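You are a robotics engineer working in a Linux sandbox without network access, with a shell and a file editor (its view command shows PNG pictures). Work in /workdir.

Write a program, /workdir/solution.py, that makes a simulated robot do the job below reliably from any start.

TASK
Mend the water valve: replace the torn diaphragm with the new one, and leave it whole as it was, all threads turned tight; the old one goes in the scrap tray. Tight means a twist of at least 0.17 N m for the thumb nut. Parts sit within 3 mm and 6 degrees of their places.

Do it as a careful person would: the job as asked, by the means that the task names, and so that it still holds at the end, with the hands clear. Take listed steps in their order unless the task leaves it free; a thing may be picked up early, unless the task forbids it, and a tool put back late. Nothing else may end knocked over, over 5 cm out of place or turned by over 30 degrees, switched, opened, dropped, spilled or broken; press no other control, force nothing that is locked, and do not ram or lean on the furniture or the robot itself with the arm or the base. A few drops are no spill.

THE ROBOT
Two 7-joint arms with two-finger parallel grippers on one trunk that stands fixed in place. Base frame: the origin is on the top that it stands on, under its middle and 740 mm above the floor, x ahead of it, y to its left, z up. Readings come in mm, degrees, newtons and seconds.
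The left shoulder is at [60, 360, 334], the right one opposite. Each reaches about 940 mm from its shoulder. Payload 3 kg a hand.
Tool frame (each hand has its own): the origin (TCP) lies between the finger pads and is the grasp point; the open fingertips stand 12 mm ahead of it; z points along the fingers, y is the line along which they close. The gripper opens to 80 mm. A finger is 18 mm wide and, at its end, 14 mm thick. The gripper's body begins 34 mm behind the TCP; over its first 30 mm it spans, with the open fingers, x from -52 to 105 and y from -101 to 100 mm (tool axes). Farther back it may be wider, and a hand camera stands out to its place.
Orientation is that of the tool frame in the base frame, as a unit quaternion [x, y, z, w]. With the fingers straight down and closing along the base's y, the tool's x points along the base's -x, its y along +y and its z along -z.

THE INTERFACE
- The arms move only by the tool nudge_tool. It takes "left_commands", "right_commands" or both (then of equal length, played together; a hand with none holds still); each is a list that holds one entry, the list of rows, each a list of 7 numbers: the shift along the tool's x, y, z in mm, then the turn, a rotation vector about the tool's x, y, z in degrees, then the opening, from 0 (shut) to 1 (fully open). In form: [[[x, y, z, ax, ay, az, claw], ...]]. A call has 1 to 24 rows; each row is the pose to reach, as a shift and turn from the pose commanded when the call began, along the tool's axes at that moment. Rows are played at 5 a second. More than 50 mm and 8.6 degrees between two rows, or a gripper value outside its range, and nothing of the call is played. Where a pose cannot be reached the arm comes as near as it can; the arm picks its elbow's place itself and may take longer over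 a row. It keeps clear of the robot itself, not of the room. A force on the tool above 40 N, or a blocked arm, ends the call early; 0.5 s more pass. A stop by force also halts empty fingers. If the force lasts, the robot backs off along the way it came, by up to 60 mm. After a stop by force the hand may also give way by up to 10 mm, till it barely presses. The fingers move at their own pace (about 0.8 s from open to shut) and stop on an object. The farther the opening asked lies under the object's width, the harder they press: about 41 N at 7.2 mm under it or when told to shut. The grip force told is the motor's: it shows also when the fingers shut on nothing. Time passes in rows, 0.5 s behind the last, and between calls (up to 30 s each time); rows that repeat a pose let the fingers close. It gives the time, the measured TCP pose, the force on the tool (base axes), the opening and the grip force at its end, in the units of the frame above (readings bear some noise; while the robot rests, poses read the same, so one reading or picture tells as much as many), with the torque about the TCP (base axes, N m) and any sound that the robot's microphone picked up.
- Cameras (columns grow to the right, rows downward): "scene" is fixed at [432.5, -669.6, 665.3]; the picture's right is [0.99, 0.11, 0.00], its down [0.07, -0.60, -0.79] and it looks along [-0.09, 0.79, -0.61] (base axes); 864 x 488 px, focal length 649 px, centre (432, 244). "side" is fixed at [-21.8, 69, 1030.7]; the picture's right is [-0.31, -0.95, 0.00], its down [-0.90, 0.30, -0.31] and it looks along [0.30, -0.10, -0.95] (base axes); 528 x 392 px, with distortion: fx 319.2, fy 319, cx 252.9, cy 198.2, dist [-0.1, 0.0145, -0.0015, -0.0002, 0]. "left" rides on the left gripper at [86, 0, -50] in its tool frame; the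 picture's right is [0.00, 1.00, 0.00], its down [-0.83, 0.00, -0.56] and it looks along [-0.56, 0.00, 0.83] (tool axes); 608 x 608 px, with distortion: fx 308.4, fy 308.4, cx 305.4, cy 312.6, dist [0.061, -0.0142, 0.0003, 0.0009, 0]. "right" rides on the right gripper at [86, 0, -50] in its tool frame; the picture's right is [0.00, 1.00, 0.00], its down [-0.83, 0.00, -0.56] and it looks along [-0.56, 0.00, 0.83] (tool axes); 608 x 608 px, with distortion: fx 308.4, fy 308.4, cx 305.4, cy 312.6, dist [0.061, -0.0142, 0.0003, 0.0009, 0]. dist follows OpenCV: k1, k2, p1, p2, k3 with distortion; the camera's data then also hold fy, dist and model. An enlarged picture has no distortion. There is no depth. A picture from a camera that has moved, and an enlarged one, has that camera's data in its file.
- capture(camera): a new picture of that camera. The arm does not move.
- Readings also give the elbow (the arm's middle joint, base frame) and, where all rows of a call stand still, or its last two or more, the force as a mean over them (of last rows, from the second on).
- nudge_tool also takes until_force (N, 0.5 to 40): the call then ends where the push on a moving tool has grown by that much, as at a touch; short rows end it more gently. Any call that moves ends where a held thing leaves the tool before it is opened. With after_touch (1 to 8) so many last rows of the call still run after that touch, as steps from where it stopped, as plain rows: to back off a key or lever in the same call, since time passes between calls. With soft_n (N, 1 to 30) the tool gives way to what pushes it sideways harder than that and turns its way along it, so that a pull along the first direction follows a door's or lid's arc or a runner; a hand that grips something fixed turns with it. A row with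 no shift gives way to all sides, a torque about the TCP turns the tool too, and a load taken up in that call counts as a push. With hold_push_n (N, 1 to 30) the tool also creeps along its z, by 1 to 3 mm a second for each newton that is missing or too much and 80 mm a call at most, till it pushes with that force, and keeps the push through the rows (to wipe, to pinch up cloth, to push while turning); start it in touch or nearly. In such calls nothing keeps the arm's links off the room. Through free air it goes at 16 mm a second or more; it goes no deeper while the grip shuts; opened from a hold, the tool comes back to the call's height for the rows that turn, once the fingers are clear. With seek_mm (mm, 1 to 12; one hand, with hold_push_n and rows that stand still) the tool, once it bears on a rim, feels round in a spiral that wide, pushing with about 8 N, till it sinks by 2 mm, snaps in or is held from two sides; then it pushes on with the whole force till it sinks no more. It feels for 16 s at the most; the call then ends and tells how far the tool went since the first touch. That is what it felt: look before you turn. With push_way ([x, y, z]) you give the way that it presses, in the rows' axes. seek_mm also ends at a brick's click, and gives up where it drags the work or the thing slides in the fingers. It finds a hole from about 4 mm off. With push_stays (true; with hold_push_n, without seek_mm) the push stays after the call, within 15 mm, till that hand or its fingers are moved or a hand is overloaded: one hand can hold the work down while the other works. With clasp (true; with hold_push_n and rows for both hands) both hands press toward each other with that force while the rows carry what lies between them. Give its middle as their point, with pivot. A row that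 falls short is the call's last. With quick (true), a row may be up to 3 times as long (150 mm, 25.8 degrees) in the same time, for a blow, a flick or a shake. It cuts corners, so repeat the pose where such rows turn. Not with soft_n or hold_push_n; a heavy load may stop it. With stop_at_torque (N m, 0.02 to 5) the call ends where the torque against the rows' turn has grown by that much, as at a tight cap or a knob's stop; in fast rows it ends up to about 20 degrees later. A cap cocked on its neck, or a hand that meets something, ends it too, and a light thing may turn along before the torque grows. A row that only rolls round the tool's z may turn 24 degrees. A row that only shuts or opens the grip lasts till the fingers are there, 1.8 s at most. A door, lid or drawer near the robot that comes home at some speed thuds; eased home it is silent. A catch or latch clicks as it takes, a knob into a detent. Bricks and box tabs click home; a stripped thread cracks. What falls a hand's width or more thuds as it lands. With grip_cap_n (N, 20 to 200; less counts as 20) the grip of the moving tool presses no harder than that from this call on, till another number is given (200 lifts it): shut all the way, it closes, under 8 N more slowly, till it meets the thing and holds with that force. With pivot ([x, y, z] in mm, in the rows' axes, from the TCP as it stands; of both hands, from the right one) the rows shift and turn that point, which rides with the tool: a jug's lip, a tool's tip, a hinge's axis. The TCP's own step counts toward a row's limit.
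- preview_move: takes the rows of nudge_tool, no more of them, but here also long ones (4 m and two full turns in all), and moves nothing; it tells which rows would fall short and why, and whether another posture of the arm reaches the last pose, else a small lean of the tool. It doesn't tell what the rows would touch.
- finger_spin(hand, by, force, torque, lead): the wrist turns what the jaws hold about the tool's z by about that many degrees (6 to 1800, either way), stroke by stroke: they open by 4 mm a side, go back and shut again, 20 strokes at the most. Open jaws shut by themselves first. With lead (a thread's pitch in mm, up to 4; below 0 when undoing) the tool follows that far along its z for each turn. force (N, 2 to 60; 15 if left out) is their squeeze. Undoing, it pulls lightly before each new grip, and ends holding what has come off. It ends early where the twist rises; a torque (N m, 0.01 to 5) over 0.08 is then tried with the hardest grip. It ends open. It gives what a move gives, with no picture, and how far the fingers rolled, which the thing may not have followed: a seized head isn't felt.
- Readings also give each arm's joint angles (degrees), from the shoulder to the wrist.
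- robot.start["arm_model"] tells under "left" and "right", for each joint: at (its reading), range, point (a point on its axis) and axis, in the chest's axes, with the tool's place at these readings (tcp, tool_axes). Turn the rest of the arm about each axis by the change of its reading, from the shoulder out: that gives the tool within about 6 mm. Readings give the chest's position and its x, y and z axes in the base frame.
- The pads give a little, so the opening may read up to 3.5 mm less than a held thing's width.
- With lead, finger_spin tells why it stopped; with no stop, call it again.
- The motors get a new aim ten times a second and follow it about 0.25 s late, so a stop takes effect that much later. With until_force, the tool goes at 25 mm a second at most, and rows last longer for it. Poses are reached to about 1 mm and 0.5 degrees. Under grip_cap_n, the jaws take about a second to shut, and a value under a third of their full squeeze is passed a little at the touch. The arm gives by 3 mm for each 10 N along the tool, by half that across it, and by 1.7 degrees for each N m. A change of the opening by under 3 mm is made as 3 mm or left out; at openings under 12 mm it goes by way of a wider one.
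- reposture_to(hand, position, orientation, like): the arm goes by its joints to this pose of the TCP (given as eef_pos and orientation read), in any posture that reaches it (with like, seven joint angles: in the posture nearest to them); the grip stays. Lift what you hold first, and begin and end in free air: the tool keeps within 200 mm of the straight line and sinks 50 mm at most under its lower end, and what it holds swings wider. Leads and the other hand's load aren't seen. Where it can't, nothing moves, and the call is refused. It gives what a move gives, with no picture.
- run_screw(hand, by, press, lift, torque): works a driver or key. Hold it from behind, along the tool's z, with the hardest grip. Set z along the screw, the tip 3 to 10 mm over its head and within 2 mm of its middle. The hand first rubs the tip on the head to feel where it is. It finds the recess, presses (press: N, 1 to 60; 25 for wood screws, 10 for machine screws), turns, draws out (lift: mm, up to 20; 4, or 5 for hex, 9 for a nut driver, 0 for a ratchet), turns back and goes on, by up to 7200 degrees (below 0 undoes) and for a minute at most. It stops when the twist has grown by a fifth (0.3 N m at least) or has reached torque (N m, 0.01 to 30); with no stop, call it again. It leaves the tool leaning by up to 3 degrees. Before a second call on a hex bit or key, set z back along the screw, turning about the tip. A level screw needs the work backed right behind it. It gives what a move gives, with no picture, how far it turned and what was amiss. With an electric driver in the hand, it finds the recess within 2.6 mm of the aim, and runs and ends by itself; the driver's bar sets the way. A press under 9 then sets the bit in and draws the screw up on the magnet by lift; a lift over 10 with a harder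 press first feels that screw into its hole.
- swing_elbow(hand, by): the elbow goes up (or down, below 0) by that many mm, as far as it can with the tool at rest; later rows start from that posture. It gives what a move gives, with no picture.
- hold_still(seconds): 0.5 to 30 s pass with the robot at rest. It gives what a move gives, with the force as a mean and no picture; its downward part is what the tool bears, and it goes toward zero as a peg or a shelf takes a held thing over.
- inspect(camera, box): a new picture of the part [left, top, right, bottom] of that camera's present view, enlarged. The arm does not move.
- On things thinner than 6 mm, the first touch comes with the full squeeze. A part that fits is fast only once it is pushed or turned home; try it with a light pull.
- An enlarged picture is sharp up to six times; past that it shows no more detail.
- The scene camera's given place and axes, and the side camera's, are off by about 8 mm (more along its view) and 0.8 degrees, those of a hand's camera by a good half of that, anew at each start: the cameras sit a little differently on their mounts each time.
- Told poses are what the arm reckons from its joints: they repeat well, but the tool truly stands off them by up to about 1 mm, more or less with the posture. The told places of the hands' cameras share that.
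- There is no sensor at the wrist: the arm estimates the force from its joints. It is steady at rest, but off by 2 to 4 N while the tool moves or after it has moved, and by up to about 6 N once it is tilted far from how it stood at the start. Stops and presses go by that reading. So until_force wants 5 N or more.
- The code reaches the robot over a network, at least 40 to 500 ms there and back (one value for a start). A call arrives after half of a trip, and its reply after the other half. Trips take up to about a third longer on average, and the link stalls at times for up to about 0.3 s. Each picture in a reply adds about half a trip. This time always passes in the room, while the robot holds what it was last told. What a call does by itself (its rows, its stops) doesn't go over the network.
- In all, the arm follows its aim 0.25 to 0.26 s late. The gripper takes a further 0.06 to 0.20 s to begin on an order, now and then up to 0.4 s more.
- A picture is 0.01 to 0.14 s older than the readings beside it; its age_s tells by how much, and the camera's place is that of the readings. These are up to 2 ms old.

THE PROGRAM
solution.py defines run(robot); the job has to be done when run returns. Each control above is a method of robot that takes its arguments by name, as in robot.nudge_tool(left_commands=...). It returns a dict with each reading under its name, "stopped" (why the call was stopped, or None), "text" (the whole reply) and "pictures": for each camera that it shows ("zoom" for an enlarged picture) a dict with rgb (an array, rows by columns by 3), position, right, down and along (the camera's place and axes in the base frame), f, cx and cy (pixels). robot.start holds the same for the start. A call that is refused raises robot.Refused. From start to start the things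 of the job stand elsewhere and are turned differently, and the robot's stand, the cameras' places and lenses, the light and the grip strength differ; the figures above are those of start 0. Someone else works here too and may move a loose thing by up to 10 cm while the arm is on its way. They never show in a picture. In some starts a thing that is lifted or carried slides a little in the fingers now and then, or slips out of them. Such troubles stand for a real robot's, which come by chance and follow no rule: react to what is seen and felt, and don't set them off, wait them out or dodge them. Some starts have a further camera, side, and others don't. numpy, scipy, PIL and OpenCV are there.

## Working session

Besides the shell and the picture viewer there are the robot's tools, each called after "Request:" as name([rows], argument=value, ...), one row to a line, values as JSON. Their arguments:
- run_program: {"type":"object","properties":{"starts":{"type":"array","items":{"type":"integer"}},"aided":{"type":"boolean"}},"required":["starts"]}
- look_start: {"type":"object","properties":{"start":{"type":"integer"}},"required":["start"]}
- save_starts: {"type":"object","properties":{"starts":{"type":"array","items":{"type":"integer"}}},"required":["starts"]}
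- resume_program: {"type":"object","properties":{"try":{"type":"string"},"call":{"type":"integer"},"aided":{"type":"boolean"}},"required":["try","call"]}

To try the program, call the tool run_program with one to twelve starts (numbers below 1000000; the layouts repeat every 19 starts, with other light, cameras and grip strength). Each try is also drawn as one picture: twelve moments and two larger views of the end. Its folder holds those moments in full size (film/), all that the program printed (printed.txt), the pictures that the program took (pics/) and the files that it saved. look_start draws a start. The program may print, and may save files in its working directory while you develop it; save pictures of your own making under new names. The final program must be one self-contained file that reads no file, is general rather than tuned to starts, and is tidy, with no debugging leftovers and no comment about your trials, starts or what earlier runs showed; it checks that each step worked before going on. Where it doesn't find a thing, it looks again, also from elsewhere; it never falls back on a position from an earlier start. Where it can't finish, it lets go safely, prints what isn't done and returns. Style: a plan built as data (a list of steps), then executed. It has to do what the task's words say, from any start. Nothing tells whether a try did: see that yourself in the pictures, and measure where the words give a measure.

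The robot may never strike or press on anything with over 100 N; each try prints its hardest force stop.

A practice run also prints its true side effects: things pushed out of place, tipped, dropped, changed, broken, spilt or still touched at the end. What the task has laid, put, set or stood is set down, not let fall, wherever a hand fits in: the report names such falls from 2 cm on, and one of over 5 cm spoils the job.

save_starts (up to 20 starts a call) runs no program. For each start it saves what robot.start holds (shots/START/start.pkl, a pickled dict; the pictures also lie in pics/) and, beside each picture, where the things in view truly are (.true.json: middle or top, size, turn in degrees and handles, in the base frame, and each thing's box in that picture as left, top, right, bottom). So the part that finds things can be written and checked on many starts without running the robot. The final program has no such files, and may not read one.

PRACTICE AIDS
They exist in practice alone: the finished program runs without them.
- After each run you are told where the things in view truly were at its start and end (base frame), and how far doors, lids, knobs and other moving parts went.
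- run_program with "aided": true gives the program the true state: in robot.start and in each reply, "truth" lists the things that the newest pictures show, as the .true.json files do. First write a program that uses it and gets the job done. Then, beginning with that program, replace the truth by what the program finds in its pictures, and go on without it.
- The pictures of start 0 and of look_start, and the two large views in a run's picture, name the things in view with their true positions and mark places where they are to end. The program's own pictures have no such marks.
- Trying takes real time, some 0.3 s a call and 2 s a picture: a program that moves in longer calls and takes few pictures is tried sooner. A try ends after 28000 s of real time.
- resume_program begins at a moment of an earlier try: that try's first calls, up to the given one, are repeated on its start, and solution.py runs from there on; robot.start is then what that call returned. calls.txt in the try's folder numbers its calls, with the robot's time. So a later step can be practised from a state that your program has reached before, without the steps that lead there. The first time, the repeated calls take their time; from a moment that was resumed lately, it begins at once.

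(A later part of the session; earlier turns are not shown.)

```bash
cd /workdir && dev/lg 015_start19 'STEP 1[23]'; dev/lb 015_start19 222 335 175 | grep -v ' r n1 \[-\?0\.[1-9]' | sed -E 's/\(right hand[^)]*\)//' | awk '{k=substr($0,7,60); if(k==p){c++} else {if(c)print "   x" c; c=0; print}; p=k}' | head -90
```

```text
== STEP 12 fit new diaphragm call 205 t 448.8 wall 808
== STEP 13 fit push plate call 508 t 848.4 wall 1471
 #222 preview (row 10: the arm would meet the other arm; short by 261.0 mm and 0.0 degrees; another posture of the arm reaches the last pose)
   x1
 #224 preview (row 9: the arm would meet the other arm; short by 5.0 mm and 0.0 degrees; another posture of the arm reaches the last pose)
   x1
 #226 preview (row 13: the arm would meet the other arm; short by 9.0 mm and 4.0 degrees; no clear posture reaches the last pose from here; it does with the tool turned by [0 
 #227 preview (row 15: the arm would meet the other arm; short by 14.0 mm and 8.0 degrees; no clear posture reaches the last pose from here; it does with the tool turned by [4
 #229 r n19 [-246.4 65.9 285.1 -3.0 -20.9 -16.3 0.4] -> [157.8 223.9 60.0] yaw 120.2 lean 21.1 w 32.0 F [1.1 -0.6 -0.9] q [66 32 16 125 36 10 -76]
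 see#230 new diaphragm: [150.7 238.68 0.64] [0.06 0.05 0. ] moved [ 0.85 -0.71 0.64] sup 0.92 view 1.00
 #231 r n1 [0 0 0 0 0 0 0.3] -> [158.1 223.8 59.9] yaw 120.2 lean 21.1 w 25.0 F [1.1 -1.2 -0.8] q [66 32 16 125 36 10 -76]
 #233 r n12 [0.1 0.3 29.5 -0.1 0 0.2 0.3] {'until_force': 10} -> [151.6 235.9 23.9] yaw 119.6 lean 21.0 w 25.0 F [0.4 -1.0 -0.5] q [67 39 16 121 35 7 -76]
 #235 r n1 [0 0.5 -0.2 0.1 0 -0.3 0.3] -> [151.9 236.1 22.9] yaw 120.2 lean 21.0 w 25.0 F [0.5 -1.2 -0.1] q [67 39 16 121 35 7 -76]
 #236 r n1 [0 0 0 0 0 0 0.0] -> [151.8 236.0 22.9] yaw 120.4 lean 21.1 w 9.4 F [0.1 -1.3 -0.6] q [67 39 16 121 35 6 -76]
 #237 r n17 [-14.4 -0.2 -37.3 0 0 0 0.0] {'until_force': 15} -> [152.4 235.7 62.4] yaw 120.4 lean 21.1 w 9.4 F [0.9 0.3 -0.9] q [69 33 14 123 35 11 -75]
 #239 r n22 [179.8 23.9 -90.7 -22.1 0.1 -56.2 0.0] -> [233.3 51.0 83.0] yaw -179.5 lean 21.1 w 9.4 F [-0.6 0.3 -0.3] q [47 16 16 140 23 37 -138]
 see#240 valve body*: [229.77 50.84 46.82] [-0.44 -0.01 0.19] moved [-0.19 0.04 -0.01] sup 0.71 view 0.85
 see#241 new diaphragm: [234.54 51.58 62.42] [-0.69 -0.74 60.52] moved [4.1 0.39 1.69] sup 0.51 view 0.81
 see#241 new diaphragm: [237.13 50.93 63.31] [-1.1 -1.44 60.95] moved [ 6.69 -0.26 2.57] sup 0.56 view 0.84
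 #242 r n2 [-1.5 -0.1 14.9 -0.2 -1.7 0.1 0.0] -> [226.5 50.7 69.3] yaw -179.6 lean 22.9 w 9.4 F [1.3 -0.3 -0.1] q [46 19 17 139 24 37 -140]
 #244 r n1 [0 -0.3 -0.2 0 -0.1 0 0.0] -> [225.9 51.8 70.3] yaw -179.5 lean 22.7 w 9.4 F [0.8 0.1 -0.6] q [46 19 17 139 24 37 -140]
 see#246 valve body*: [229.8 50.52 46.59] [-0.43 0.1 0.24] moved [ 0.03 -0.32 -0.23] sup 0.61 view 0.84
 see#247 new diaphragm: [230.62 50.55 49.37] [-0.07 0.38 61.16] moved [ 0.96 0.21 -0.14] sup 0.55 view 0.86
 see#247 new diaphragm: [230.62 50.54 49.37] [-0.06 0.37 61.24] moved [ 0.95 0.21 -0.14] sup 0.55 view 0.86
 #252 r n4 [3.8 0 9.2 0 0 0 0.0] {'until_force': 6} -> [226.2 50.7 67.1] yaw -179.7 lean 22.9 w 9.4 F [0.9 -0.2 -1.3] q [46 19 17 139 24 37 -140] row 3  the force on the tool 
 #253 r n10 [0 0 0 0 0 0 0.0] {'hold_push_n': 8 'soft_n': 2} -> [226.3 50.7 67.1] yaw -179.7 lean 22.9 w 9.4 F [0.6 0 6.0] q [46 19 17 139 24 37 -140]
 #254 r n1 [-1.6 0.2 -1.9 0.1 0.1 -0.1 0.0] -> [226.0 50.9 67.1] yaw -179.7 lean 22.9 w 9.4 F [3.1 -0.8 1.3] q [46 19 17 139 24 37 -140]
 see#255 valve body*: [229.68 50.94 46.65] [-0.77 0.12 0.21] moved [-0.12 0.42 0.06] sup 0.63 view 0.84
 see#256 new diaphragm: [229.56 50.86 47.09] [ 0.86 3.06 60.97] moved [-0.62 -0.05 -0.07] sup 0.54 view 0.85
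 see#256 new diaphragm: [229.44 50.85 47.47] [ 1.29 3.78 61.27] moved [-0.75 -0.05 0.31] sup 0.58 view 0.85
 #257 r n1 [-1.6 -0.1 -1.4 0 3.6 0 0.0] -> [224.3 50.9 68.5] yaw -179.7 lean 19.2 w 9.4 F [2.7 -0.7 2.2] q [48 18 16 141 22 33 -136]
 see#261 valve body*: [229.65 51.2 46.6 ] [-0.94 0.07 0.21] moved [-0.03 0.26 -0.05] sup 0.68 view 0.84
 see#262 new diaphragm: [222.64 49.08 47.55] [-0.8 2.12 62.88] moved [-6.83 -2.28 -2.88] sup 0.49 view 0.78
 see#262 new diaphragm: [229.28 51.53 50.43] [-0.24 0.85 61.38] moved [-0.19 0.17 0. ] sup 0.54 view 0.85
 #267 r n5 [3.2 0 9.5 0 0 0 0.0] {'until_force': 6} -> [224.6 50.6 67.9] yaw -179.8 lean 18.7 w 9.4 F [0.9 -0.3 -0.4] q [48 18 16 141 21 33 -135] row 3  the force on the tool 
 #268 r n10 [0 0 0 0 0 0 0.0] {'hold_push_n': 8 'seek_mm': 2} -> [224.8 50.5 66.4] yaw -177.3 lean 18.5 w 9.6 F [-1.0 2.5 5.6] q [45 19 19 141 19 32 -136]
 see#270 valve body*: [229.44 50.96 46.75] [-0.96 0.11 0.11] moved [-0.21 -0.24 0.14] sup 0.63 view 0.85
 see#271 new diaphragm: [228.11 49.81 47.91] [-0.77 2.72 60.04] moved [-0.73 0.18 0.64] sup 0.45 view 0.85
 see#271 new diaphragm: [227.7 49.76 47.8 ] [-0.06 3.55 60.51] moved [-1.14 0.12 0.54] sup 0.47 view 0.85
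 #275 r n1 [-1.1 0.1 -0.5 0 0 0.1 0.0] -> [224.8 50.6 69.4] yaw 179.7 lean 18.8 w 9.6 F [0.8 0 -1.1] q [45 18 19 141 20 33 -134]
 see#276 valve body*: [229.62 51.35 46.82] [-0.95 0.08 0.11] moved [0.18 0.39 0.07] sup 0.66 view 0.84
 see#277 new diaphragm: [225.79 50.47 50.07] [-2.12 0.77 57.6 ] moved [-3.65 -0.12 0. ] sup 0.51 view 0.80
 see#277 new diaphragm: [228.7 50.73 51.02] [ 1.8 3.57 61.21] moved [-0.74 0.14 0.95] sup 0.52 view 0.85
 see#282 valve body*: [229.47 50.8 46.77] [-0.73 0.05 0.09] moved [-0.15 -0.55 -0.05] sup 0.67 view 0.84
 see#283 new diaphragm: [229.06 50.41 49.63] [-1.02 1.02 58.84] moved [-0.24 -0.33 0.02] sup 0.51 view 0.85
 see#283 new diaphragm: [218.02 46.55 45.07] [ 0.87 2.66 59.59] moved [-11.29 -4.19 -4.55] sup 0.48 view 0.66
 #284 r n4 [2.6 -0.1 9.7 0 0 0 0.0] {'until_force': 6} -> [225.0 50.7 66.5] yaw 179.8 lean 15.1 w 9.6 F [0.6 -0.1 -0.7] q [47 18 18 142 16 30 -130] row 3  the force on the too
 #285 r n10 [0 0 0 0 0 0 0.0] {'hold_push_n': 8 'seek_mm': 3} -> [224.9 49.9 66.3] yaw 178.7 lean 14.8 w 9.9 F [5.8 -0.6 7.8] q [45 18 19 142 14 29 -128]
 #286 r n1 [-1.1 -0.9 -1.2 -0.3 -0.2 -0.9 0.0] -> [223.4 51.0 66.3] yaw 179.9 lean 15.1 w 9.9 F [5.1 -0.8 5.9] q [45 18 20 142 14 29 -129]
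 see#287 valve body*: [229.66 51.11 46.55] [-0.9 0.05 0.04] moved [ 0.19 0.31 -0.22] sup 0.69 view 0.84
 see#288 new diaphragm: [227.72 50.92 47.99] [-0.71 1.77 59.32] moved [-0.75 -0.07 -0.22] sup 0.47 view 0.85
 see#288 new diaphragm: [227.38 51.03 48.44] [ 0.48 3.52 58.07] moved [-1.09 0.05 0.23] sup 0.51 view 0.85
 #289 r n1 [1.0 0 -1.2 0.3 3.1 -0.1 0.0] -> [222.4 50.9 67.2] yaw -179.7 lean 12.5 w 9.9 F [0.2 -0.4 5.8] q [47 17 18 144 12 27 -126]
 #290 r n1 [2.3 -0.1 -0.5 0.1 0.5 0.2 0.0] -> [224.3 50.8 66.4] yaw -179.5 lean 11.6 w 9.9 F [-2.0 0.2 3.8] q [48 17 18 144 11 26 -125]
 see#293 valve body*: [229.48 50.87 46.6 ] [-0.3 0. 0.12] moved [-0.18 -0.24 0.05] sup 0.68 view 0.84
 see#294 new diaphragm: [228.91 51.1 49.24] [ 0.75 2.71 58.3 ] moved [-0.56 0.35 0.18] sup 0.50 view 0.85
 see#294 new diaphragm: [222.96 50.54 46.16] [-2.03 2.14 55.83] moved [-6.51 -0.21 -2.89] sup 0.46 view 0.79
 #299 r n4 [2.1 -0.1 9.8 0 0 0 0.0] {'until_force': 6} -> [225.0 51.2 66.1] yaw 179.4 lean 12.0 w 9.9 F [-0.2 -0.5 -0.2] q [47 17 18 144 12 26 -125] row 2  the force on the to
 #300 r n10 [0 0 0 0 0 0 0.0] {'hold_push_n': 8 'seek_mm': 4} -> [232.2 46.8 63.6] yaw -179.7 lean 12.0 w 9.9 F [0.4 -1.4 1.0] q [44 18 20 144 10 26 -126] row 10  it sank and 
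 #301 r n2 [-8.0 -4.4 -2.0 0 0 0.8 0.0] -> [228.1 51.0 68.8] yaw 179.3 lean 11.4 w 9.9 F [10.8 -5.2 1.6] q [45 17 20 144 10 26 -124]
 see#302 new diaphragm: [234.79 51.27 52.31] [-2.73 -1.63 59.47] moved [1.57 0.17 1.08] sup 0.27 view 0.85
 see#302 new diaphragm: [226.47 55.23 51.23] [-1.65 -0.5 58.68] moved [-6.75 4.14 -0. ] sup 0.24 view 0.71
 #303 preview (row 12: the arm would meet the other arm; short by 22.0 mm and 1.0 degrees; another posture of the arm reaches the last pose)
 #304 preview (row 11: the arm would meet the other arm; short by 17.0 mm and 1.0 degrees; another posture of the arm reaches the last pose)
 #305 preview (row 12: the arm would meet the other arm; short by 10.0 mm and 1.0 degrees; another posture of the arm reaches the last pose)
 #306 preview (row 11: the arm would meet the other arm; short by 9.0 mm and 1.0 degrees; another posture of the arm reaches the last pose)
 #308 r n24 [-3.4 -312.0 -4.1 9.3 -1.0 41.2 0.0] -> [223.2 363.1 66.1] yaw 137.2 lean 12.2 w 9.9 F [0.2 -1.0 0.4] q [36 72 58 78 -55 55 -39]
 #309 r n23 [15.4 -4.0 54.4 0.5 0.3 0 0.0] {'until_force': 6} -> [227.0 363.6 26.0] yaw 137.4 lean 12.2 w 9.8 F [0.3 -0.7 -0.7] q [37 76 55 76 -56 52 -40] row 19  the force on
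 #310 r n1 [0 0 0 0 0 0 0.3] -> [227.1 363.6 26.1] yaw 137.4 lean 12.2 w 20.8 F [0.2 -0.6 -0.2] q [37 76 55 76 -56 52 -40]
 #311 r n3 [0 0 -40 0 0 0 0.3] -> [232.7 358.3 66.4] yaw 137.5 lean 12.2 w 20.8 F [1.2 -1.3 0.2] q [35 71 57 80 -54 54 -40]
 see#312 new diaphragm: [227.52 362.14 3.2 ] [-0.39 2.21 15.26] moved [-3.32 1.52 -5.16] sup 0.42 view 1.00
 #313 r n7 [-58.7 0.2 -272.3 0 0 0 0.3] -> [233.1 358.0 204.8] yaw 137.4 lean 12.2 w 20.8 F [0.6 -1.0 -1.4] q [27 72 78 79 -62 72 -36] right hand out of reach approached as fa
 #314 repos r n1 [0] {'hand': 'right'} -> [279.7 -0.1 345.5] yaw 103.4 lean 0.2 w 20.8 F [0.3 -0.9 0.0] q [58 -22 0 140 0 62 -45] 
 #315 preview (row 13: the arm would meet the other arm; short by 5.0 mm and 1.0 degrees; no clear posture reaches the last pose from here; it does with the tool turned by [-6
 #316 preview (row 16: the arm would meet the other arm; short by 70.0 mm and 0.0 degrees; another posture of the arm reaches the last pose)
 #318 r n17 [-144.9 -14.5 58.5 -0.1 0.1 81.7 0.3] -> [259.9 143.9 286.3] yaw 21.8 lean 0.4 w 20.8 F [1.3 -1.1 -1.1] q [53 2 15 123 0 55 47]
 #320 preview (row 15: the arm would meet the other arm; short by 11.0 mm and 8.0 degrees; no clear posture reaches the last pose from here; it does with the tool turned by [-
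 #322 r n16 [-18.3 70.7 28.4 0.4 -0.1 -99.9 0.3] -> [250.3 216.7 258.5] yaw 121.8 lean 0.1 w 20.8 F [0.2 -1.9 0.3] q [54 15 20 111 -6 55 -46]
 #324 preview (row 12: the arm would meet the other arm; short by 6.0 mm and 8.0 degrees; no clear posture reaches the last pose from here)
 #325 preview (row 14: the arm would meet the other arm; short by 0.0 mm and 4.0 degrees; no clear posture reaches the last pose from here; it does with the tool turned by [11
 #327 r n18 [66.9 29.7 -28.4 0 -0.1 -99.8 0.3] -> [260.6 144.1 286.6] yaw -138.6 lean 0.2 w 20.8 F [0.5 0.9 -0.5] q [42 2 26 123 -1 55 -152]
 see#328 new diaphragm: [226.77 364.36 0.09] [ 0.02 0.02 -0. ] moved [-4.11 3.79 0.09] sup 0.84 view 0.93
SCAN new diaphragm|[319 323 328]|[231.0 361.0 20.0]|130| -> [227. 364. 8.] tilt 0
fit new diaphragm: the new diaphragm has to be gripped anew
 #329 preview (row 7: the arm would meet the other arm; short by 17.0 mm and 4.0 degrees; another posture of the arm reaches the last pose)
 #330 preview (row 11: the arm would meet the other arm; short by 8.0 mm and 3.0 degrees; no clear posture reaches the last pose from here; it does with the tool turned by [11
 #331 preview (row 9: the arm would meet the other arm; short by 7.0 mm and 6.0 degrees; no clear posture reaches the last pose from here; it does with the tool turned by [11.
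 #332 preview (row 8: the arm would meet the other arm; short by 24.0 mm and 5.0 degrees; another posture of the arm reaches the last pose)
 #333 preview (row 8: the arm would meet the other arm; short by 7.0 mm and 2.0 degrees; another posture of the arm reaches the last pose)
 #334 preview (row 5: the arm would meet the other arm; short by 24.0 mm and 3.0 degrees; another posture of the arm reaches the last pose)
 #335 preview (row 10: the arm would meet the other arm; short by 17.0 mm and 6.0 degrees; another posture of the arm reaches the last pose)
```

```bash
cd /workdir && ls -la . src dev && wc -l src/*.py && cat src/00_head.py src/10_geometry.py
```

```text
.:
total 112
drwxr-xr-x  8 agent agent  4096 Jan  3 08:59 .
drwxr-xr-x 22 root  root   4096 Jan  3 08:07 ..
drwxr-xr-x  4 agent agent  4096 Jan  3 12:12 dev
drwxr-xr-x  2 agent agent  4096 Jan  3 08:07 pics
drwxr-xr-x 47 agent agent  4096 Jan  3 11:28 runs
drwxr-xr-x 22 agent agent  4096 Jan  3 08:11 shots
-rw-r--r--  1 agent agent 80926 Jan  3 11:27 solution.py
drwxr-xr-x  2 agent agent  4096 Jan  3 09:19 src
drwxr-xr-x  3 agent agent  4096 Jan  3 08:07 start0

dev:
total 7848
drwxr-xr-x 4 agent agent    4096 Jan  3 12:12 .
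drwxr-xr-x 8 agent agent    4096 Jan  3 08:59 ..
-rw-r--r-- 1 agent agent 1279738 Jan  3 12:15 a.png
-rw-r--r-- 1 agent agent    3144 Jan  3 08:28 base0.py
-rw-r--r-- 1 agent agent     739 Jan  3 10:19 build.py
-rw-r--r-- 1 agent agent     961 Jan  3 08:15 c1.py
-rw-r--r-- 1 agent agent    2430 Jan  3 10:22 e.py
-rwxr-xr-x 1 agent agent     234 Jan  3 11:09 ev
-rw-r--r-- 1 agent agent    5410 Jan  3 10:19 harness.py
-rw-r--r-- 1 agent agent     317 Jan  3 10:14 held.py
-rwxr-xr-x 1 agent agent     439 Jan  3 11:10 lb
-rwxr-xr-x 1 agent agent     185 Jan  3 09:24 lg
-rw-r--r-- 1 agent agent    2045 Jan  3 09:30 lib.py
-rw-r--r-- 1 agent agent    1124 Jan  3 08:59 m2.py
-rw-r--r-- 1 agent agent    1673 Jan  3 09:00 m3.py
-rw-r--r-- 1 agent agent    1264 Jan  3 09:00 m4.py
-rw-r--r-- 1 agent agent     837 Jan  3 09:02 m5.py
-rw-r--r-- 1 agent agent    3715 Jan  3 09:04 m6.py
-rw-r--r-- 1 agent agent    2677 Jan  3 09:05 m7.py
-rw-r--r-- 1 agent agent    5099 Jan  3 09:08 meas.py
-rw-r--r-- 1 agent agent    3749 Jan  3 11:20 mock.py
-rw-r--r-- 1 agent agent     586 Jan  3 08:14 mont.py
-rw-r--r-- 1 agent agent     256 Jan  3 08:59 mount2.npy
-rw-r--r-- 1 agent agent     256 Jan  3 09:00 mount2b.npy
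-rw-r--r-- 1 agent agent    6442 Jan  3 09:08 old_geometry.py
-rw-r--r-- 1 agent agent     693 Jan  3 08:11 ov.py
-rw-r--r-- 1 agent agent 3270448 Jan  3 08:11 ov0.png
-rw-r--r-- 1 agent agent 3319525 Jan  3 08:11 ov1.png
drwxr-xr-x 2 agent agent    4096 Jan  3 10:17 src_010
drwxr-xr-x 2 agent agent    4096 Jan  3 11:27 src_015
-rw-r--r-- 1 agent agent     327 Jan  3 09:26 sub.py
-rw-r--r-- 1 agent agent     255 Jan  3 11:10 t.py
-rw-r--r-- 1 agent agent     815 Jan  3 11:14 t1.py
-rw-r--r-- 1 agent agent     680 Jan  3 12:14 t2.py
-rw-r--r-- 1 agent agent    2079 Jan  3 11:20 t3.py
-rw-r--r-- 1 agent agent    1370 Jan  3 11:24 t4.py
-rw-r--r-- 1 agent agent     962 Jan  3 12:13 t5.py
-rw-r--r-- 1 agent agent     340 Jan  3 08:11 tr.py
-rw-r--r-- 1 agent agent    1340 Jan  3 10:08 x1.py

src:
total 100
drwxr-xr-x 2 agent agent  4096 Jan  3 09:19 .
drwxr-xr-x 8 agent agent  4096 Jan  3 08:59 ..
-rw-r--r-- 1 agent agent   342 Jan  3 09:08 00_head.py
-rw-r--r-- 1 agent agent 10821 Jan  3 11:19 10_geometry.py
-rw-r--r-- 1 agent agent  7388 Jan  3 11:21 20_models.py
-rw-r--r-- 1 agent agent 16995 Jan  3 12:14 30_vision.py
-rw-r--r-- 1 agent agent 10775 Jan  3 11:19 40_arm.py
-rw-r--r-- 1 agent agent  8727 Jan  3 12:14 50_bench.py
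-rw-r--r-- 1 agent agent 20563 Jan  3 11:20 60_job.py
    6 src/00_head.py
  280 src/10_geometry.py
  156 src/20_models.py
  310 src/30_vision.py
  210 src/40_arm.py
  168 src/50_bench.py
  473 src/60_job.py
 1603 total
"""Mend the water valve: swap the torn diaphragm for the new one and close the valve again.

Every thing is modelled by a few cylinders and blocks. The same models serve to find the things (their
edges are fitted to the hand cameras' pictures) and to keep the hands clear of them. The job itself is
the list PLAN at the end of this file.
"""
import itertools
from dataclasses import dataclass, field
from functools import cache, cached_property

import cv2
import numpy as np
from scipy.optimize import least_squares
from scipy.spatial.transform import Rotation

UP = np.array([0.0, 0.0, 1.0])


class Failure(Exception):
    """A step cannot be finished."""


class Setback(Exception):
    """Something went amiss, and the step has to be taken up again."""


# ---------------------------------------------------------------- poses (4 x 4, mm and degrees)

def pose(position=(0, 0, 0), turn=(0, 0, 0)):
    matrix = np.eye(4)
    matrix[:3, :3] = cv2.Rodrigues(np.radians(np.asarray(turn, float)))[0]
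    matrix[:3, 3] = position
    return matrix


def inverse(matrix):
    return np.linalg.inv(matrix)


def apply(matrix, points):
    return np.asarray(points, float) @ matrix[:3, :3].T + matrix[:3, 3]


def turn_of(matrix):
    return Rotation.from_matrix(matrix[:3, :3]).as_rotvec(degrees=True)


def moved(matrix, shift=(0, 0, 0), turn=(0, 0, 0)):
    """The pose shifted, and turned about its own origin, in base axes."""
    result = pose(turn=turn) @ matrix
    result[:3, 3] = matrix[:3, 3] + shift
    return result


def raised(matrix, height):
    return moved(matrix, height * UP)


def hand_down(position, yaw=0.0):
    """The tool pose with the fingers straight down; at no yaw its camera looks ahead."""
    return pose(position, (0, 0, yaw)) @ pose(turn=(0, 180, 0))


def between(start, goal, pace):
    """Poses from just after the start up to the goal, a row's worth apart."""
    shift, turn = goal[:3, 3] - start[:3, 3], turn_of(goal @ inverse(start))
    count = int(max(length(shift) / pace, length(turn) / 8)) + 1
    return [moved(start, shift * share, turn * share) for share in np.arange(1, count + 1) / count]


def turn_only(matrix):
    return moved(matrix, -matrix[:3, 3])


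def yaw_of(matrix):
    return np.degrees(np.arctan2(matrix[1, 0], matrix[0, 0]))


def tilt_of(matrix):
    return np.degrees(np.arccos(np.clip(matrix[2, 2], -1, 1)))


def unit(vector):
    return vector / (np.linalg.norm(vector, axis=-1, keepdims=True) + 1e-12)


def length(vector):
    return np.linalg.norm(vector, axis=-1)


def grid(*axes):
    return np.stack(np.meshgrid(*axes, indexing="ij"), -1).reshape(-1, len(axes)).astype(float)


def span(half, step):
    count = int(half / step)
    return np.arange(-count, count + 1) * step


def steps(low, high, spacing):
    return np.linspace(low, high, int(np.ceil((high - low) / spacing)) + 1)


# ---------------------------------------------------------------- solids

def slab(origin, way, low, high):
    """Where rays enter and leave the space between two planes."""
    way = np.where(np.abs(way) < 1e-9, 1e-9, way)
    first, second = (low - origin) / way, (high - origin) / way
    return np.minimum(first, second), np.maximum(first, second)


def circle(x, y, z, radius, spacing):
    angles = np.linspace(0, 2 * np.pi, max(10, int(2 * np.pi * radius / spacing)), endpoint=False)
    cos, sin = np.cos(angles), np.sin(angles)
    return np.c_[x + radius * cos, y + radius * sin, 0 * cos + z, -sin, cos, 0 * cos]


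def line(start, end, spacing):
    count = int(length(end - start) / spacing)
    shares = (np.arange(count)[:, None] + 0.5) / max(count, 1)
    return np.c_[start + shares * (end - start), np.tile(unit(end - start), (count, 1))]


@dataclass
class Cylinder:
    radius: float
    low: float
    high: float
    x: float = 0.0
    y: float = 0.0
    bore: float = -np.inf

    def distance(self, points):
        out = np.hypot(points[..., 0] - self.x, points[..., 1] - self.y)
        across = np.maximum(out - self.radius, self.bore - out)
        along = np.maximum(self.low - points[..., 2], points[..., 2] - self.high)
        return np.hypot(np.maximum(across, 0), np.maximum(along, 0)) + np.minimum(np.maximum(across, along), 0)

    def entry(self, eye, ways, shrink):
        """For rays from the eye, the multiple of each way at which it enters (infinite for a miss)."""
        offset, flat = eye[..., :2] - (self.x, self.y), ways[..., :2] + 1e-6
        a, b = (flat ** 2).sum(-1), (flat * offset).sum(-1)
        root = np.sqrt(np.maximum(b ** 2 - a * ((offset ** 2).sum(-1) - (self.radius - shrink) ** 2), 0))
        near, far = slab(eye[..., 2], ways[..., 2], self.low + shrink, self.high - shrink)
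        near, far = np.maximum(near, (-b - root) / a), np.minimum(far, (-b + root) / a)
        return np.where((near < far) & (far > 0), near, np.inf)

    def edges(self, eye, spacing):
        """Rows of point and tangent: both rims, and the flanks as seen from the eye."""
        rows = [circle(self.x, self.y, z, self.radius, spacing) for z in (self.low, self.high)]
        offset = eye[:2] - (self.x, self.y)
        if length(offset) > 1.1 * self.radius:
            for side in (-1, 1):
                angle = np.arctan2(offset[1], offset[0]) + side * np.arccos(self.radius / length(offset))
                foot = np.array([self.x + self.radius * np.cos(angle), self.y + self.radius * np.sin(angle), 0])
                rows.append(line(foot + self.low * UP, foot + self.high * UP, spacing))
        return np.vstack(rows)

    def skin(self, spacing):
        rings = [(z, self.radius) for z in steps(self.low, self.high, spacing)]
        rings += [(z, radius) for z in (self.low, self.high) for radius in np.arange(1, self.radius - 1, spacing)]
        return np.vstack([circle(self.x, self.y, z, radius, spacing)[:, :3] for z, radius in rings])


class Block:
    def __init__(self, low, high, at=None):
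        self.half = (np.array(high, float) - low) / 2
        self.at = (np.eye(4) if at is None else at) @ pose(low + self.half)
        self.into = inverse(self.at)

    def distance(self, points):
        outside = np.abs(apply(self.into, points)) - self.half
        return length(np.maximum(outside, 0)) + np.minimum(outside.max(-1), 0)

    def entry(self, eye, ways, shrink):
        near, far = slab(apply(self.into, eye), ways @ self.at[:3, :3], shrink - self.half, self.half - shrink)
        near, far = near.max(-1), far.min(-1)
        return np.where((near < far) & (far > 0), near, np.inf)

    def edges(self, eye, spacing):
        signs = grid((-1, 1), (-1, 1), (-1, 1))
        return np.vstack([line(*apply(self.at, np.array([a, b]) * self.half), spacing)
                          for a, b in itertools.combinations(signs, 2) if (a != b).sum() == 1])

    def skin(self, spacing):
        points = grid(*(steps(-half, half, spacing) for half in self.half))
        return apply(self.at, points[np.isclose(np.abs(points), self.half).any(1)])


@dataclass(eq=False)
class Thing:
    """A shape in its own frame, and where that frame is believed to be."""
    name: str
    solids: list                                 # these show edges
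    fillers: list = field(default_factory=list)  # these only take up room
    rims: list = field(default_factory=list)     # further circles: x, y, z, radius
    tint: str = "any"
    plain: bool = False                          # only its silhouette is looked for
    yaws: tuple = (0,)                           # the turns to try when looking for it
    pose: np.ndarray = None
    sure: bool = False                           # it has been seen at that pose

    @cached_property
    def skin(self):
        return np.vstack([solid.skin(6) for solid in self.solids + self.fillers])

    @cached_property
    def middle(self):
        return (self.skin.min(0) + self.skin.max(0)) / 2

    @cached_property
    def radius(self):
        return length(self.skin - self.middle).max()

    @property
    def centre(self):
        return apply(self.pose, self.middle)

    @property
    def standing(self):
        return tilt_of(self.pose) < 4 and self.pose[2, 3] < 2.5

    @property
    def members(self):
        return {self: pose()}

    def distance(self, points):
        local = apply(inverse(self.pose), points)
        return np.min([solid.distance(local) for solid in self.solids + self.fillers], axis=0)

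    def entry(self, at, eye, ways, shrink=0.0):
        into = inverse(at)
        eye, ways = apply(into, eye), ways @ into[:3, :3].T
        return np.min([solid.entry(eye, ways, shrink) for solid in self.solids + self.fillers], axis=0)

    def top(self, points, margin):
        """Height of the thing, grown by the margin, at the points' x and y."""
        sky, heights = 1000.0, np.full(len(points), -np.inf)
        near = length(points[:, :2] - self.centre[:2]) < self.radius + 2 * margin
        if near.any():
            eyes = points[near] * (1, 1, 0) + sky * UP
            heights[near] = sky - self.entry(self.pose, eyes, -UP, -margin)
        return heights

    def outline(self, at, eye, spacing):
        """Points and tangents (base frame) of the edges that the eye would see with the thing at a pose."""
        local_eye = apply(inverse(at), eye)
        rows = np.vstack([solid.edges(local_eye, spacing) for solid in self.solids]
                         + [circle(*rim, spacing) for rim in self.rims])
        points = apply(at, rows[:, :3])
        shown = self.entry(at, eye, points - eye, 0.12) >= (np.inf if self.plain else 1)
        return points[shown], rows[shown, 3:] @ at[:3, :3].T


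class Group:
    """Things that are fitted to a picture as one rigid whole, in the frame of the first."""
    tint, plain = "any", False

    def __init__(self, things):
        first = things[0]
        self.name, self.pose, self.middle, self.radius = first.name, first.pose, first.middle, first.radius
        self.members = {thing: inverse(first.pose) @ thing.pose for thing in things}

    def outline(self, at, eye, spacing):
        outlines = [thing.outline(at @ offset, eye, spacing) for thing, offset in self.members.items()]
        points, tangents = (np.vstack(rows) for rows in zip(*outlines))
        shown = np.all([thing.entry(at @ offset, eye, points - eye, 0.3) >= 1
                        for thing, offset in self.members.items()], axis=0)
        return points[shown], tangents[shown]


def clearance(points, things):
    """How far each of the points is from the table and from the things."""
    return np.min([points[..., 2]] + [thing.distance(points) for thing in things], axis=0)


def headroom(points, things, margin):
    """How far the points could sink before they came within the margin of a thing."""
    return min(((points[:, 2] - thing.top(points, margin)).min() for thing in things), default=np.inf)


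def leeway(points, things, margin):
    """Below zero if any of the points lies within the margin of a thing."""
    near = [thing for thing in things if length(points - thing.centre).min() < thing.radius + margin]
    return min((thing.distance(points).min() - margin for thing in near), default=np.inf)
```

```bash
cd /workdir && cat src/20_models.py
```

```text
# ---------------------------------------------------------------- the things of the job

STUD_Y = 52.0        # the studs stand this far to either side of the valve's axis
STUD_TOP = 21.0      # above the rim of the valve body, which is the origin of the valve's frame
RIM_HEIGHT = 46.5    # above the table
PITCH = 1.0
TRAY_FLOOR = 4.0


@dataclass(eq=False)
class Part(Thing):
    """A part of the valve. Its frame is at the middle of its underside, z along its axis."""
    hold: tuple = None        # the hold from above: height of the TCP, width between the pads
    handles: tuple = ()       # where else it can be gripped across its axis: height, width
    seat: tuple = (0, 0, 0)   # its place in the valve's frame
    thread: float = 0.0       # how far above the seat its thread takes
    lead_in: float = 0.0      # how far above the seat it first meets something
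    keyed: bool = False       # its turn about its axis matters
    soft: bool = False
    seated: bool = True
    squash: np.ndarray = field(default_factory=pose)

    @property
    def free_yaws(self):
        return (0,) if self.keyed else range(0, 360, 15)

    @cached_property
    def core(self):
        return Thing(self.name, [solid for solid in self.solids if solid.y == 0],
                     rims=[rim for rim in self.rims if rim[1] == 0], tint=self.tint)

    def outline(self, at, eye, spacing):
        return super().outline(at @ self.squash, eye, spacing)

    def holds(self):
        """Rows of lean, tool pose in the part's frame and width, for fingers that close along the part's y."""
        yield 0, hand_down(self.hold[0] * UP), self.hold[1]
        for lean, (height, width), back in itertools.product(span(175, 7), self.handles, (0, 4, 8)):
            tool = hand_down(height * UP) @ pose(turn=(0, lean, 0)) @ pose(-back * UP)
            local = apply(tool, np.vstack([finger_points(width + 4), PALM]))
            if lean and min(solid.distance(local).min() for solid in self.solids) > 1.8:
                yield abs(lean) + back / 2, tool, width

    def pinches(self):
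        """Rows of cost, tool pose and width for taking the part as it lies, whichever way it meets the pads."""
        points = apply(self.pose, self.skin)
        for solid, yaw, lean, back in itertools.product(self.solids, range(0, 360, 15), span(50, 10), (0, 4, 7, 10)):
            middle = apply(self.pose, (solid.x, solid.y, (solid.low + solid.high) / 2))
            tool = hand_down(middle, yaw) @ pose(turn=(0, lean, 0)) @ pose(-back * UP)
            x, y, z = apply(inverse(tool), points).T
            passed, pressed = (y[(np.abs(x) < 10) & stretch] for stretch in (z < 13, np.abs(z) < 9))
            if len(pressed) and z.min() > -30 and np.ptp(passed) < min(np.ptp(pressed) + 2, 72):
                width = round(np.ptp(passed))
                yield abs(lean) / 2 + back ** 2 / 4 + width, tool @ pose((0, passed.min() + width / 2, 0)), width


def thumb_nut(name, y):
    return Part(name, [Cylinder(7.3, 0, 16), Cylinder(12.05, 16, 28)], rims=[(0, 0, 28, 3.1)], tint="brass",
                hold=(29.5, 24), handles=((23, 24), (19, 24)), seat=(0, y, 6), thread=6.3, lead_in=STUD_TOP - 6)


def valve_cover():
    ears = [Cylinder(12, 0, 6, y=y) for y in (-STUD_Y, STUD_Y)]
    return Part("cover", [Cylinder(38, 0, 6), Cylinder(31, 6, 21), Cylinder(11, 21, 37)] + ears,
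                [Block((-9.4, -47, -0.3), (9.4, 47, 6.3))],
                [(0, 0, 37, 4.55)] + [(0, y, z, 3.45) for y in (-STUD_Y, STUD_Y) for z in (0, 6)],
                tint="grey", yaws=range(-90, 90, 10), hold=(35, 22), handles=((31, 22), (35, 22), (16, 62)),
                lead_in=30, keyed=True)


def push_plate():
    return Part("push plate", [Cylinder(24, 0, 3), Cylinder(11, 3, 15), Cylinder(4, 15, 46)],
                rims=[(0, 0, 47, 3)], tint="grey", hold=(18, 22),
                handles=((13, 22), (26, 8), (33, 8), (40, 8), (2, 48)), lead_in=12)


def diaphragm(name, tint, seated):
    return Part(name, [Cylinder(32.5, 1, 4), Cylinder(7, 4, 15)], [Cylinder(10, 0, 1)], [(0, 0, 16, 6)],
                tint=tint, hold=(18, 14), handles=((12, 14), (15, 14), (2.5, 65)), seat=(0, 0, -4), lead_in=4,
                soft=True, seated=seated)


def valve_body():
    solids = [Cylinder(38, -14.5, 0, bore=33)]
    fillers = [Cylinder(31, -39, -14.5, bore=26), Block((-45, -85, -46), (45, 85, -39)),
               Block((-9.8, -49, -11.3), (9.8, -35, 0.3)), Block((-9.8, 35, -11.3), (9.8, 49, 0.3)),
               Block((-52, -10, -35), (-28, 10, -14)), Block((28, -10, -35), (52, 10, -14))]
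    fillers += [Cylinder(6.5, -39, -33.5, x, y) for x in (-33, 33) for y in (-73, 73)]
    rims = []
    for y in (-STUD_Y, STUD_Y):
        solids += [Cylinder(11, -11, 0, y=y), Cylinder(3, 0, STUD_TOP - 1, y=y)]
        rims.append((0, y, STUD_TOP, 2))
    return Thing("valve body", solids, fillers, rims)


def walls(half_x, half_y, thickness, low, high, corner=0.0):
    """The four walls of a rectangle, which stop short of its corners."""
    return [Block((-along + corner, across - thickness, low), (along - corner, across, high), pose(turn=(0, 0, yaw)))
            for yaw, along, across in zip((0, 90, 180, 270), (half_x, half_y) * 2, (half_y, half_x) * 2)]


def valve_frame():
    return Thing("valve's frame", walls(59.5, 99.5, 12, 11.7, 12), walls(59.5, 99.5, 12, 0, 12))


def scrap_tray():
    return Thing("scrap tray", walls(64.5, 54.5, 0.3, 7, 22, corner=13),
                 walls(64.5, 54.5, 3, 7, 22) + [Block((-58, -48, 0), (58, 48, TRAY_FLOOR))],
                 tint="orange", plain=True, yaws=range(0, 180, 10))


def leaflet():
    lean = pose((0, -94.5, 2.5), (-29, 0, 0))
    return Thing("leaflet", [Block((-210.5, 0, 0), (210.5, 0.3, 301.5), lean)],
                 [Block((-210, 0, 0), (210, 6, 301), lean), Block((-200, -90, 0), (200, 96.5, 2))],
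                 yaws=range(-135, -44, 5))


def mast():
    return Thing("mast", [Cylinder(55, 0, 50), Cylinder(48, 50, 95), Block((-110, -32, 95), (75, 32, 117)),
                          Block((-18, -18, 0), (18, 18, 700), pose((0, 0, 115), (0, -17, 0)))], pose=pose())


def robot_body(shoulders):
    """The mast between the arms, and the arms' feet."""
    solids = mast().solids
    for x, y, z in shoulders:
        solids += [Cylinder(75, 0, 140, x, y), Cylinder(65, 140, z + 65, x, y),
                   Block((x - 155, y - 95, 0), (x, y + 95, 80))]
    return Thing("robot", solids, pose=pose())


def fingers(width):
    """Blocks of the two fingers in the tool frame."""
    blocks = []
    for yaw in (0, 180):
        pad = pose(turn=(0, 0, yaw)) @ pose((0, width / 2, 0))
        blocks += [Block((-9, 0, -7), (9, 14, 12), pad),
                   Block((-11, -1, -32), (11, 10, 0), pad @ pose((0, 7, -6), (22, 0, 0)))]
    return blocks


@cache
def finger_points(width):
    return np.vstack([block.skin(5) for block in fingers(width)])


HAND_BODY = Block((-20, -102, -50), (20, 102, -34))
PALM = np.vstack([HAND_BODY.skin(8),
                  Block((-28, -102, -108), (28, 102, -60)).skin(14),
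                  Block((-54, -15, -86), (-30, 15, -46)).skin(12),
                  Block((-13, -13, -26), (13, 13, 0), pose((86, 0, -50), (0, -34, 0))).skin(13),
                  Block((30, -6, -98), (76, 6, -70)).skin(16),
                  Block((-80, -80, -150), (30, 30, -118)).skin(40)])
```

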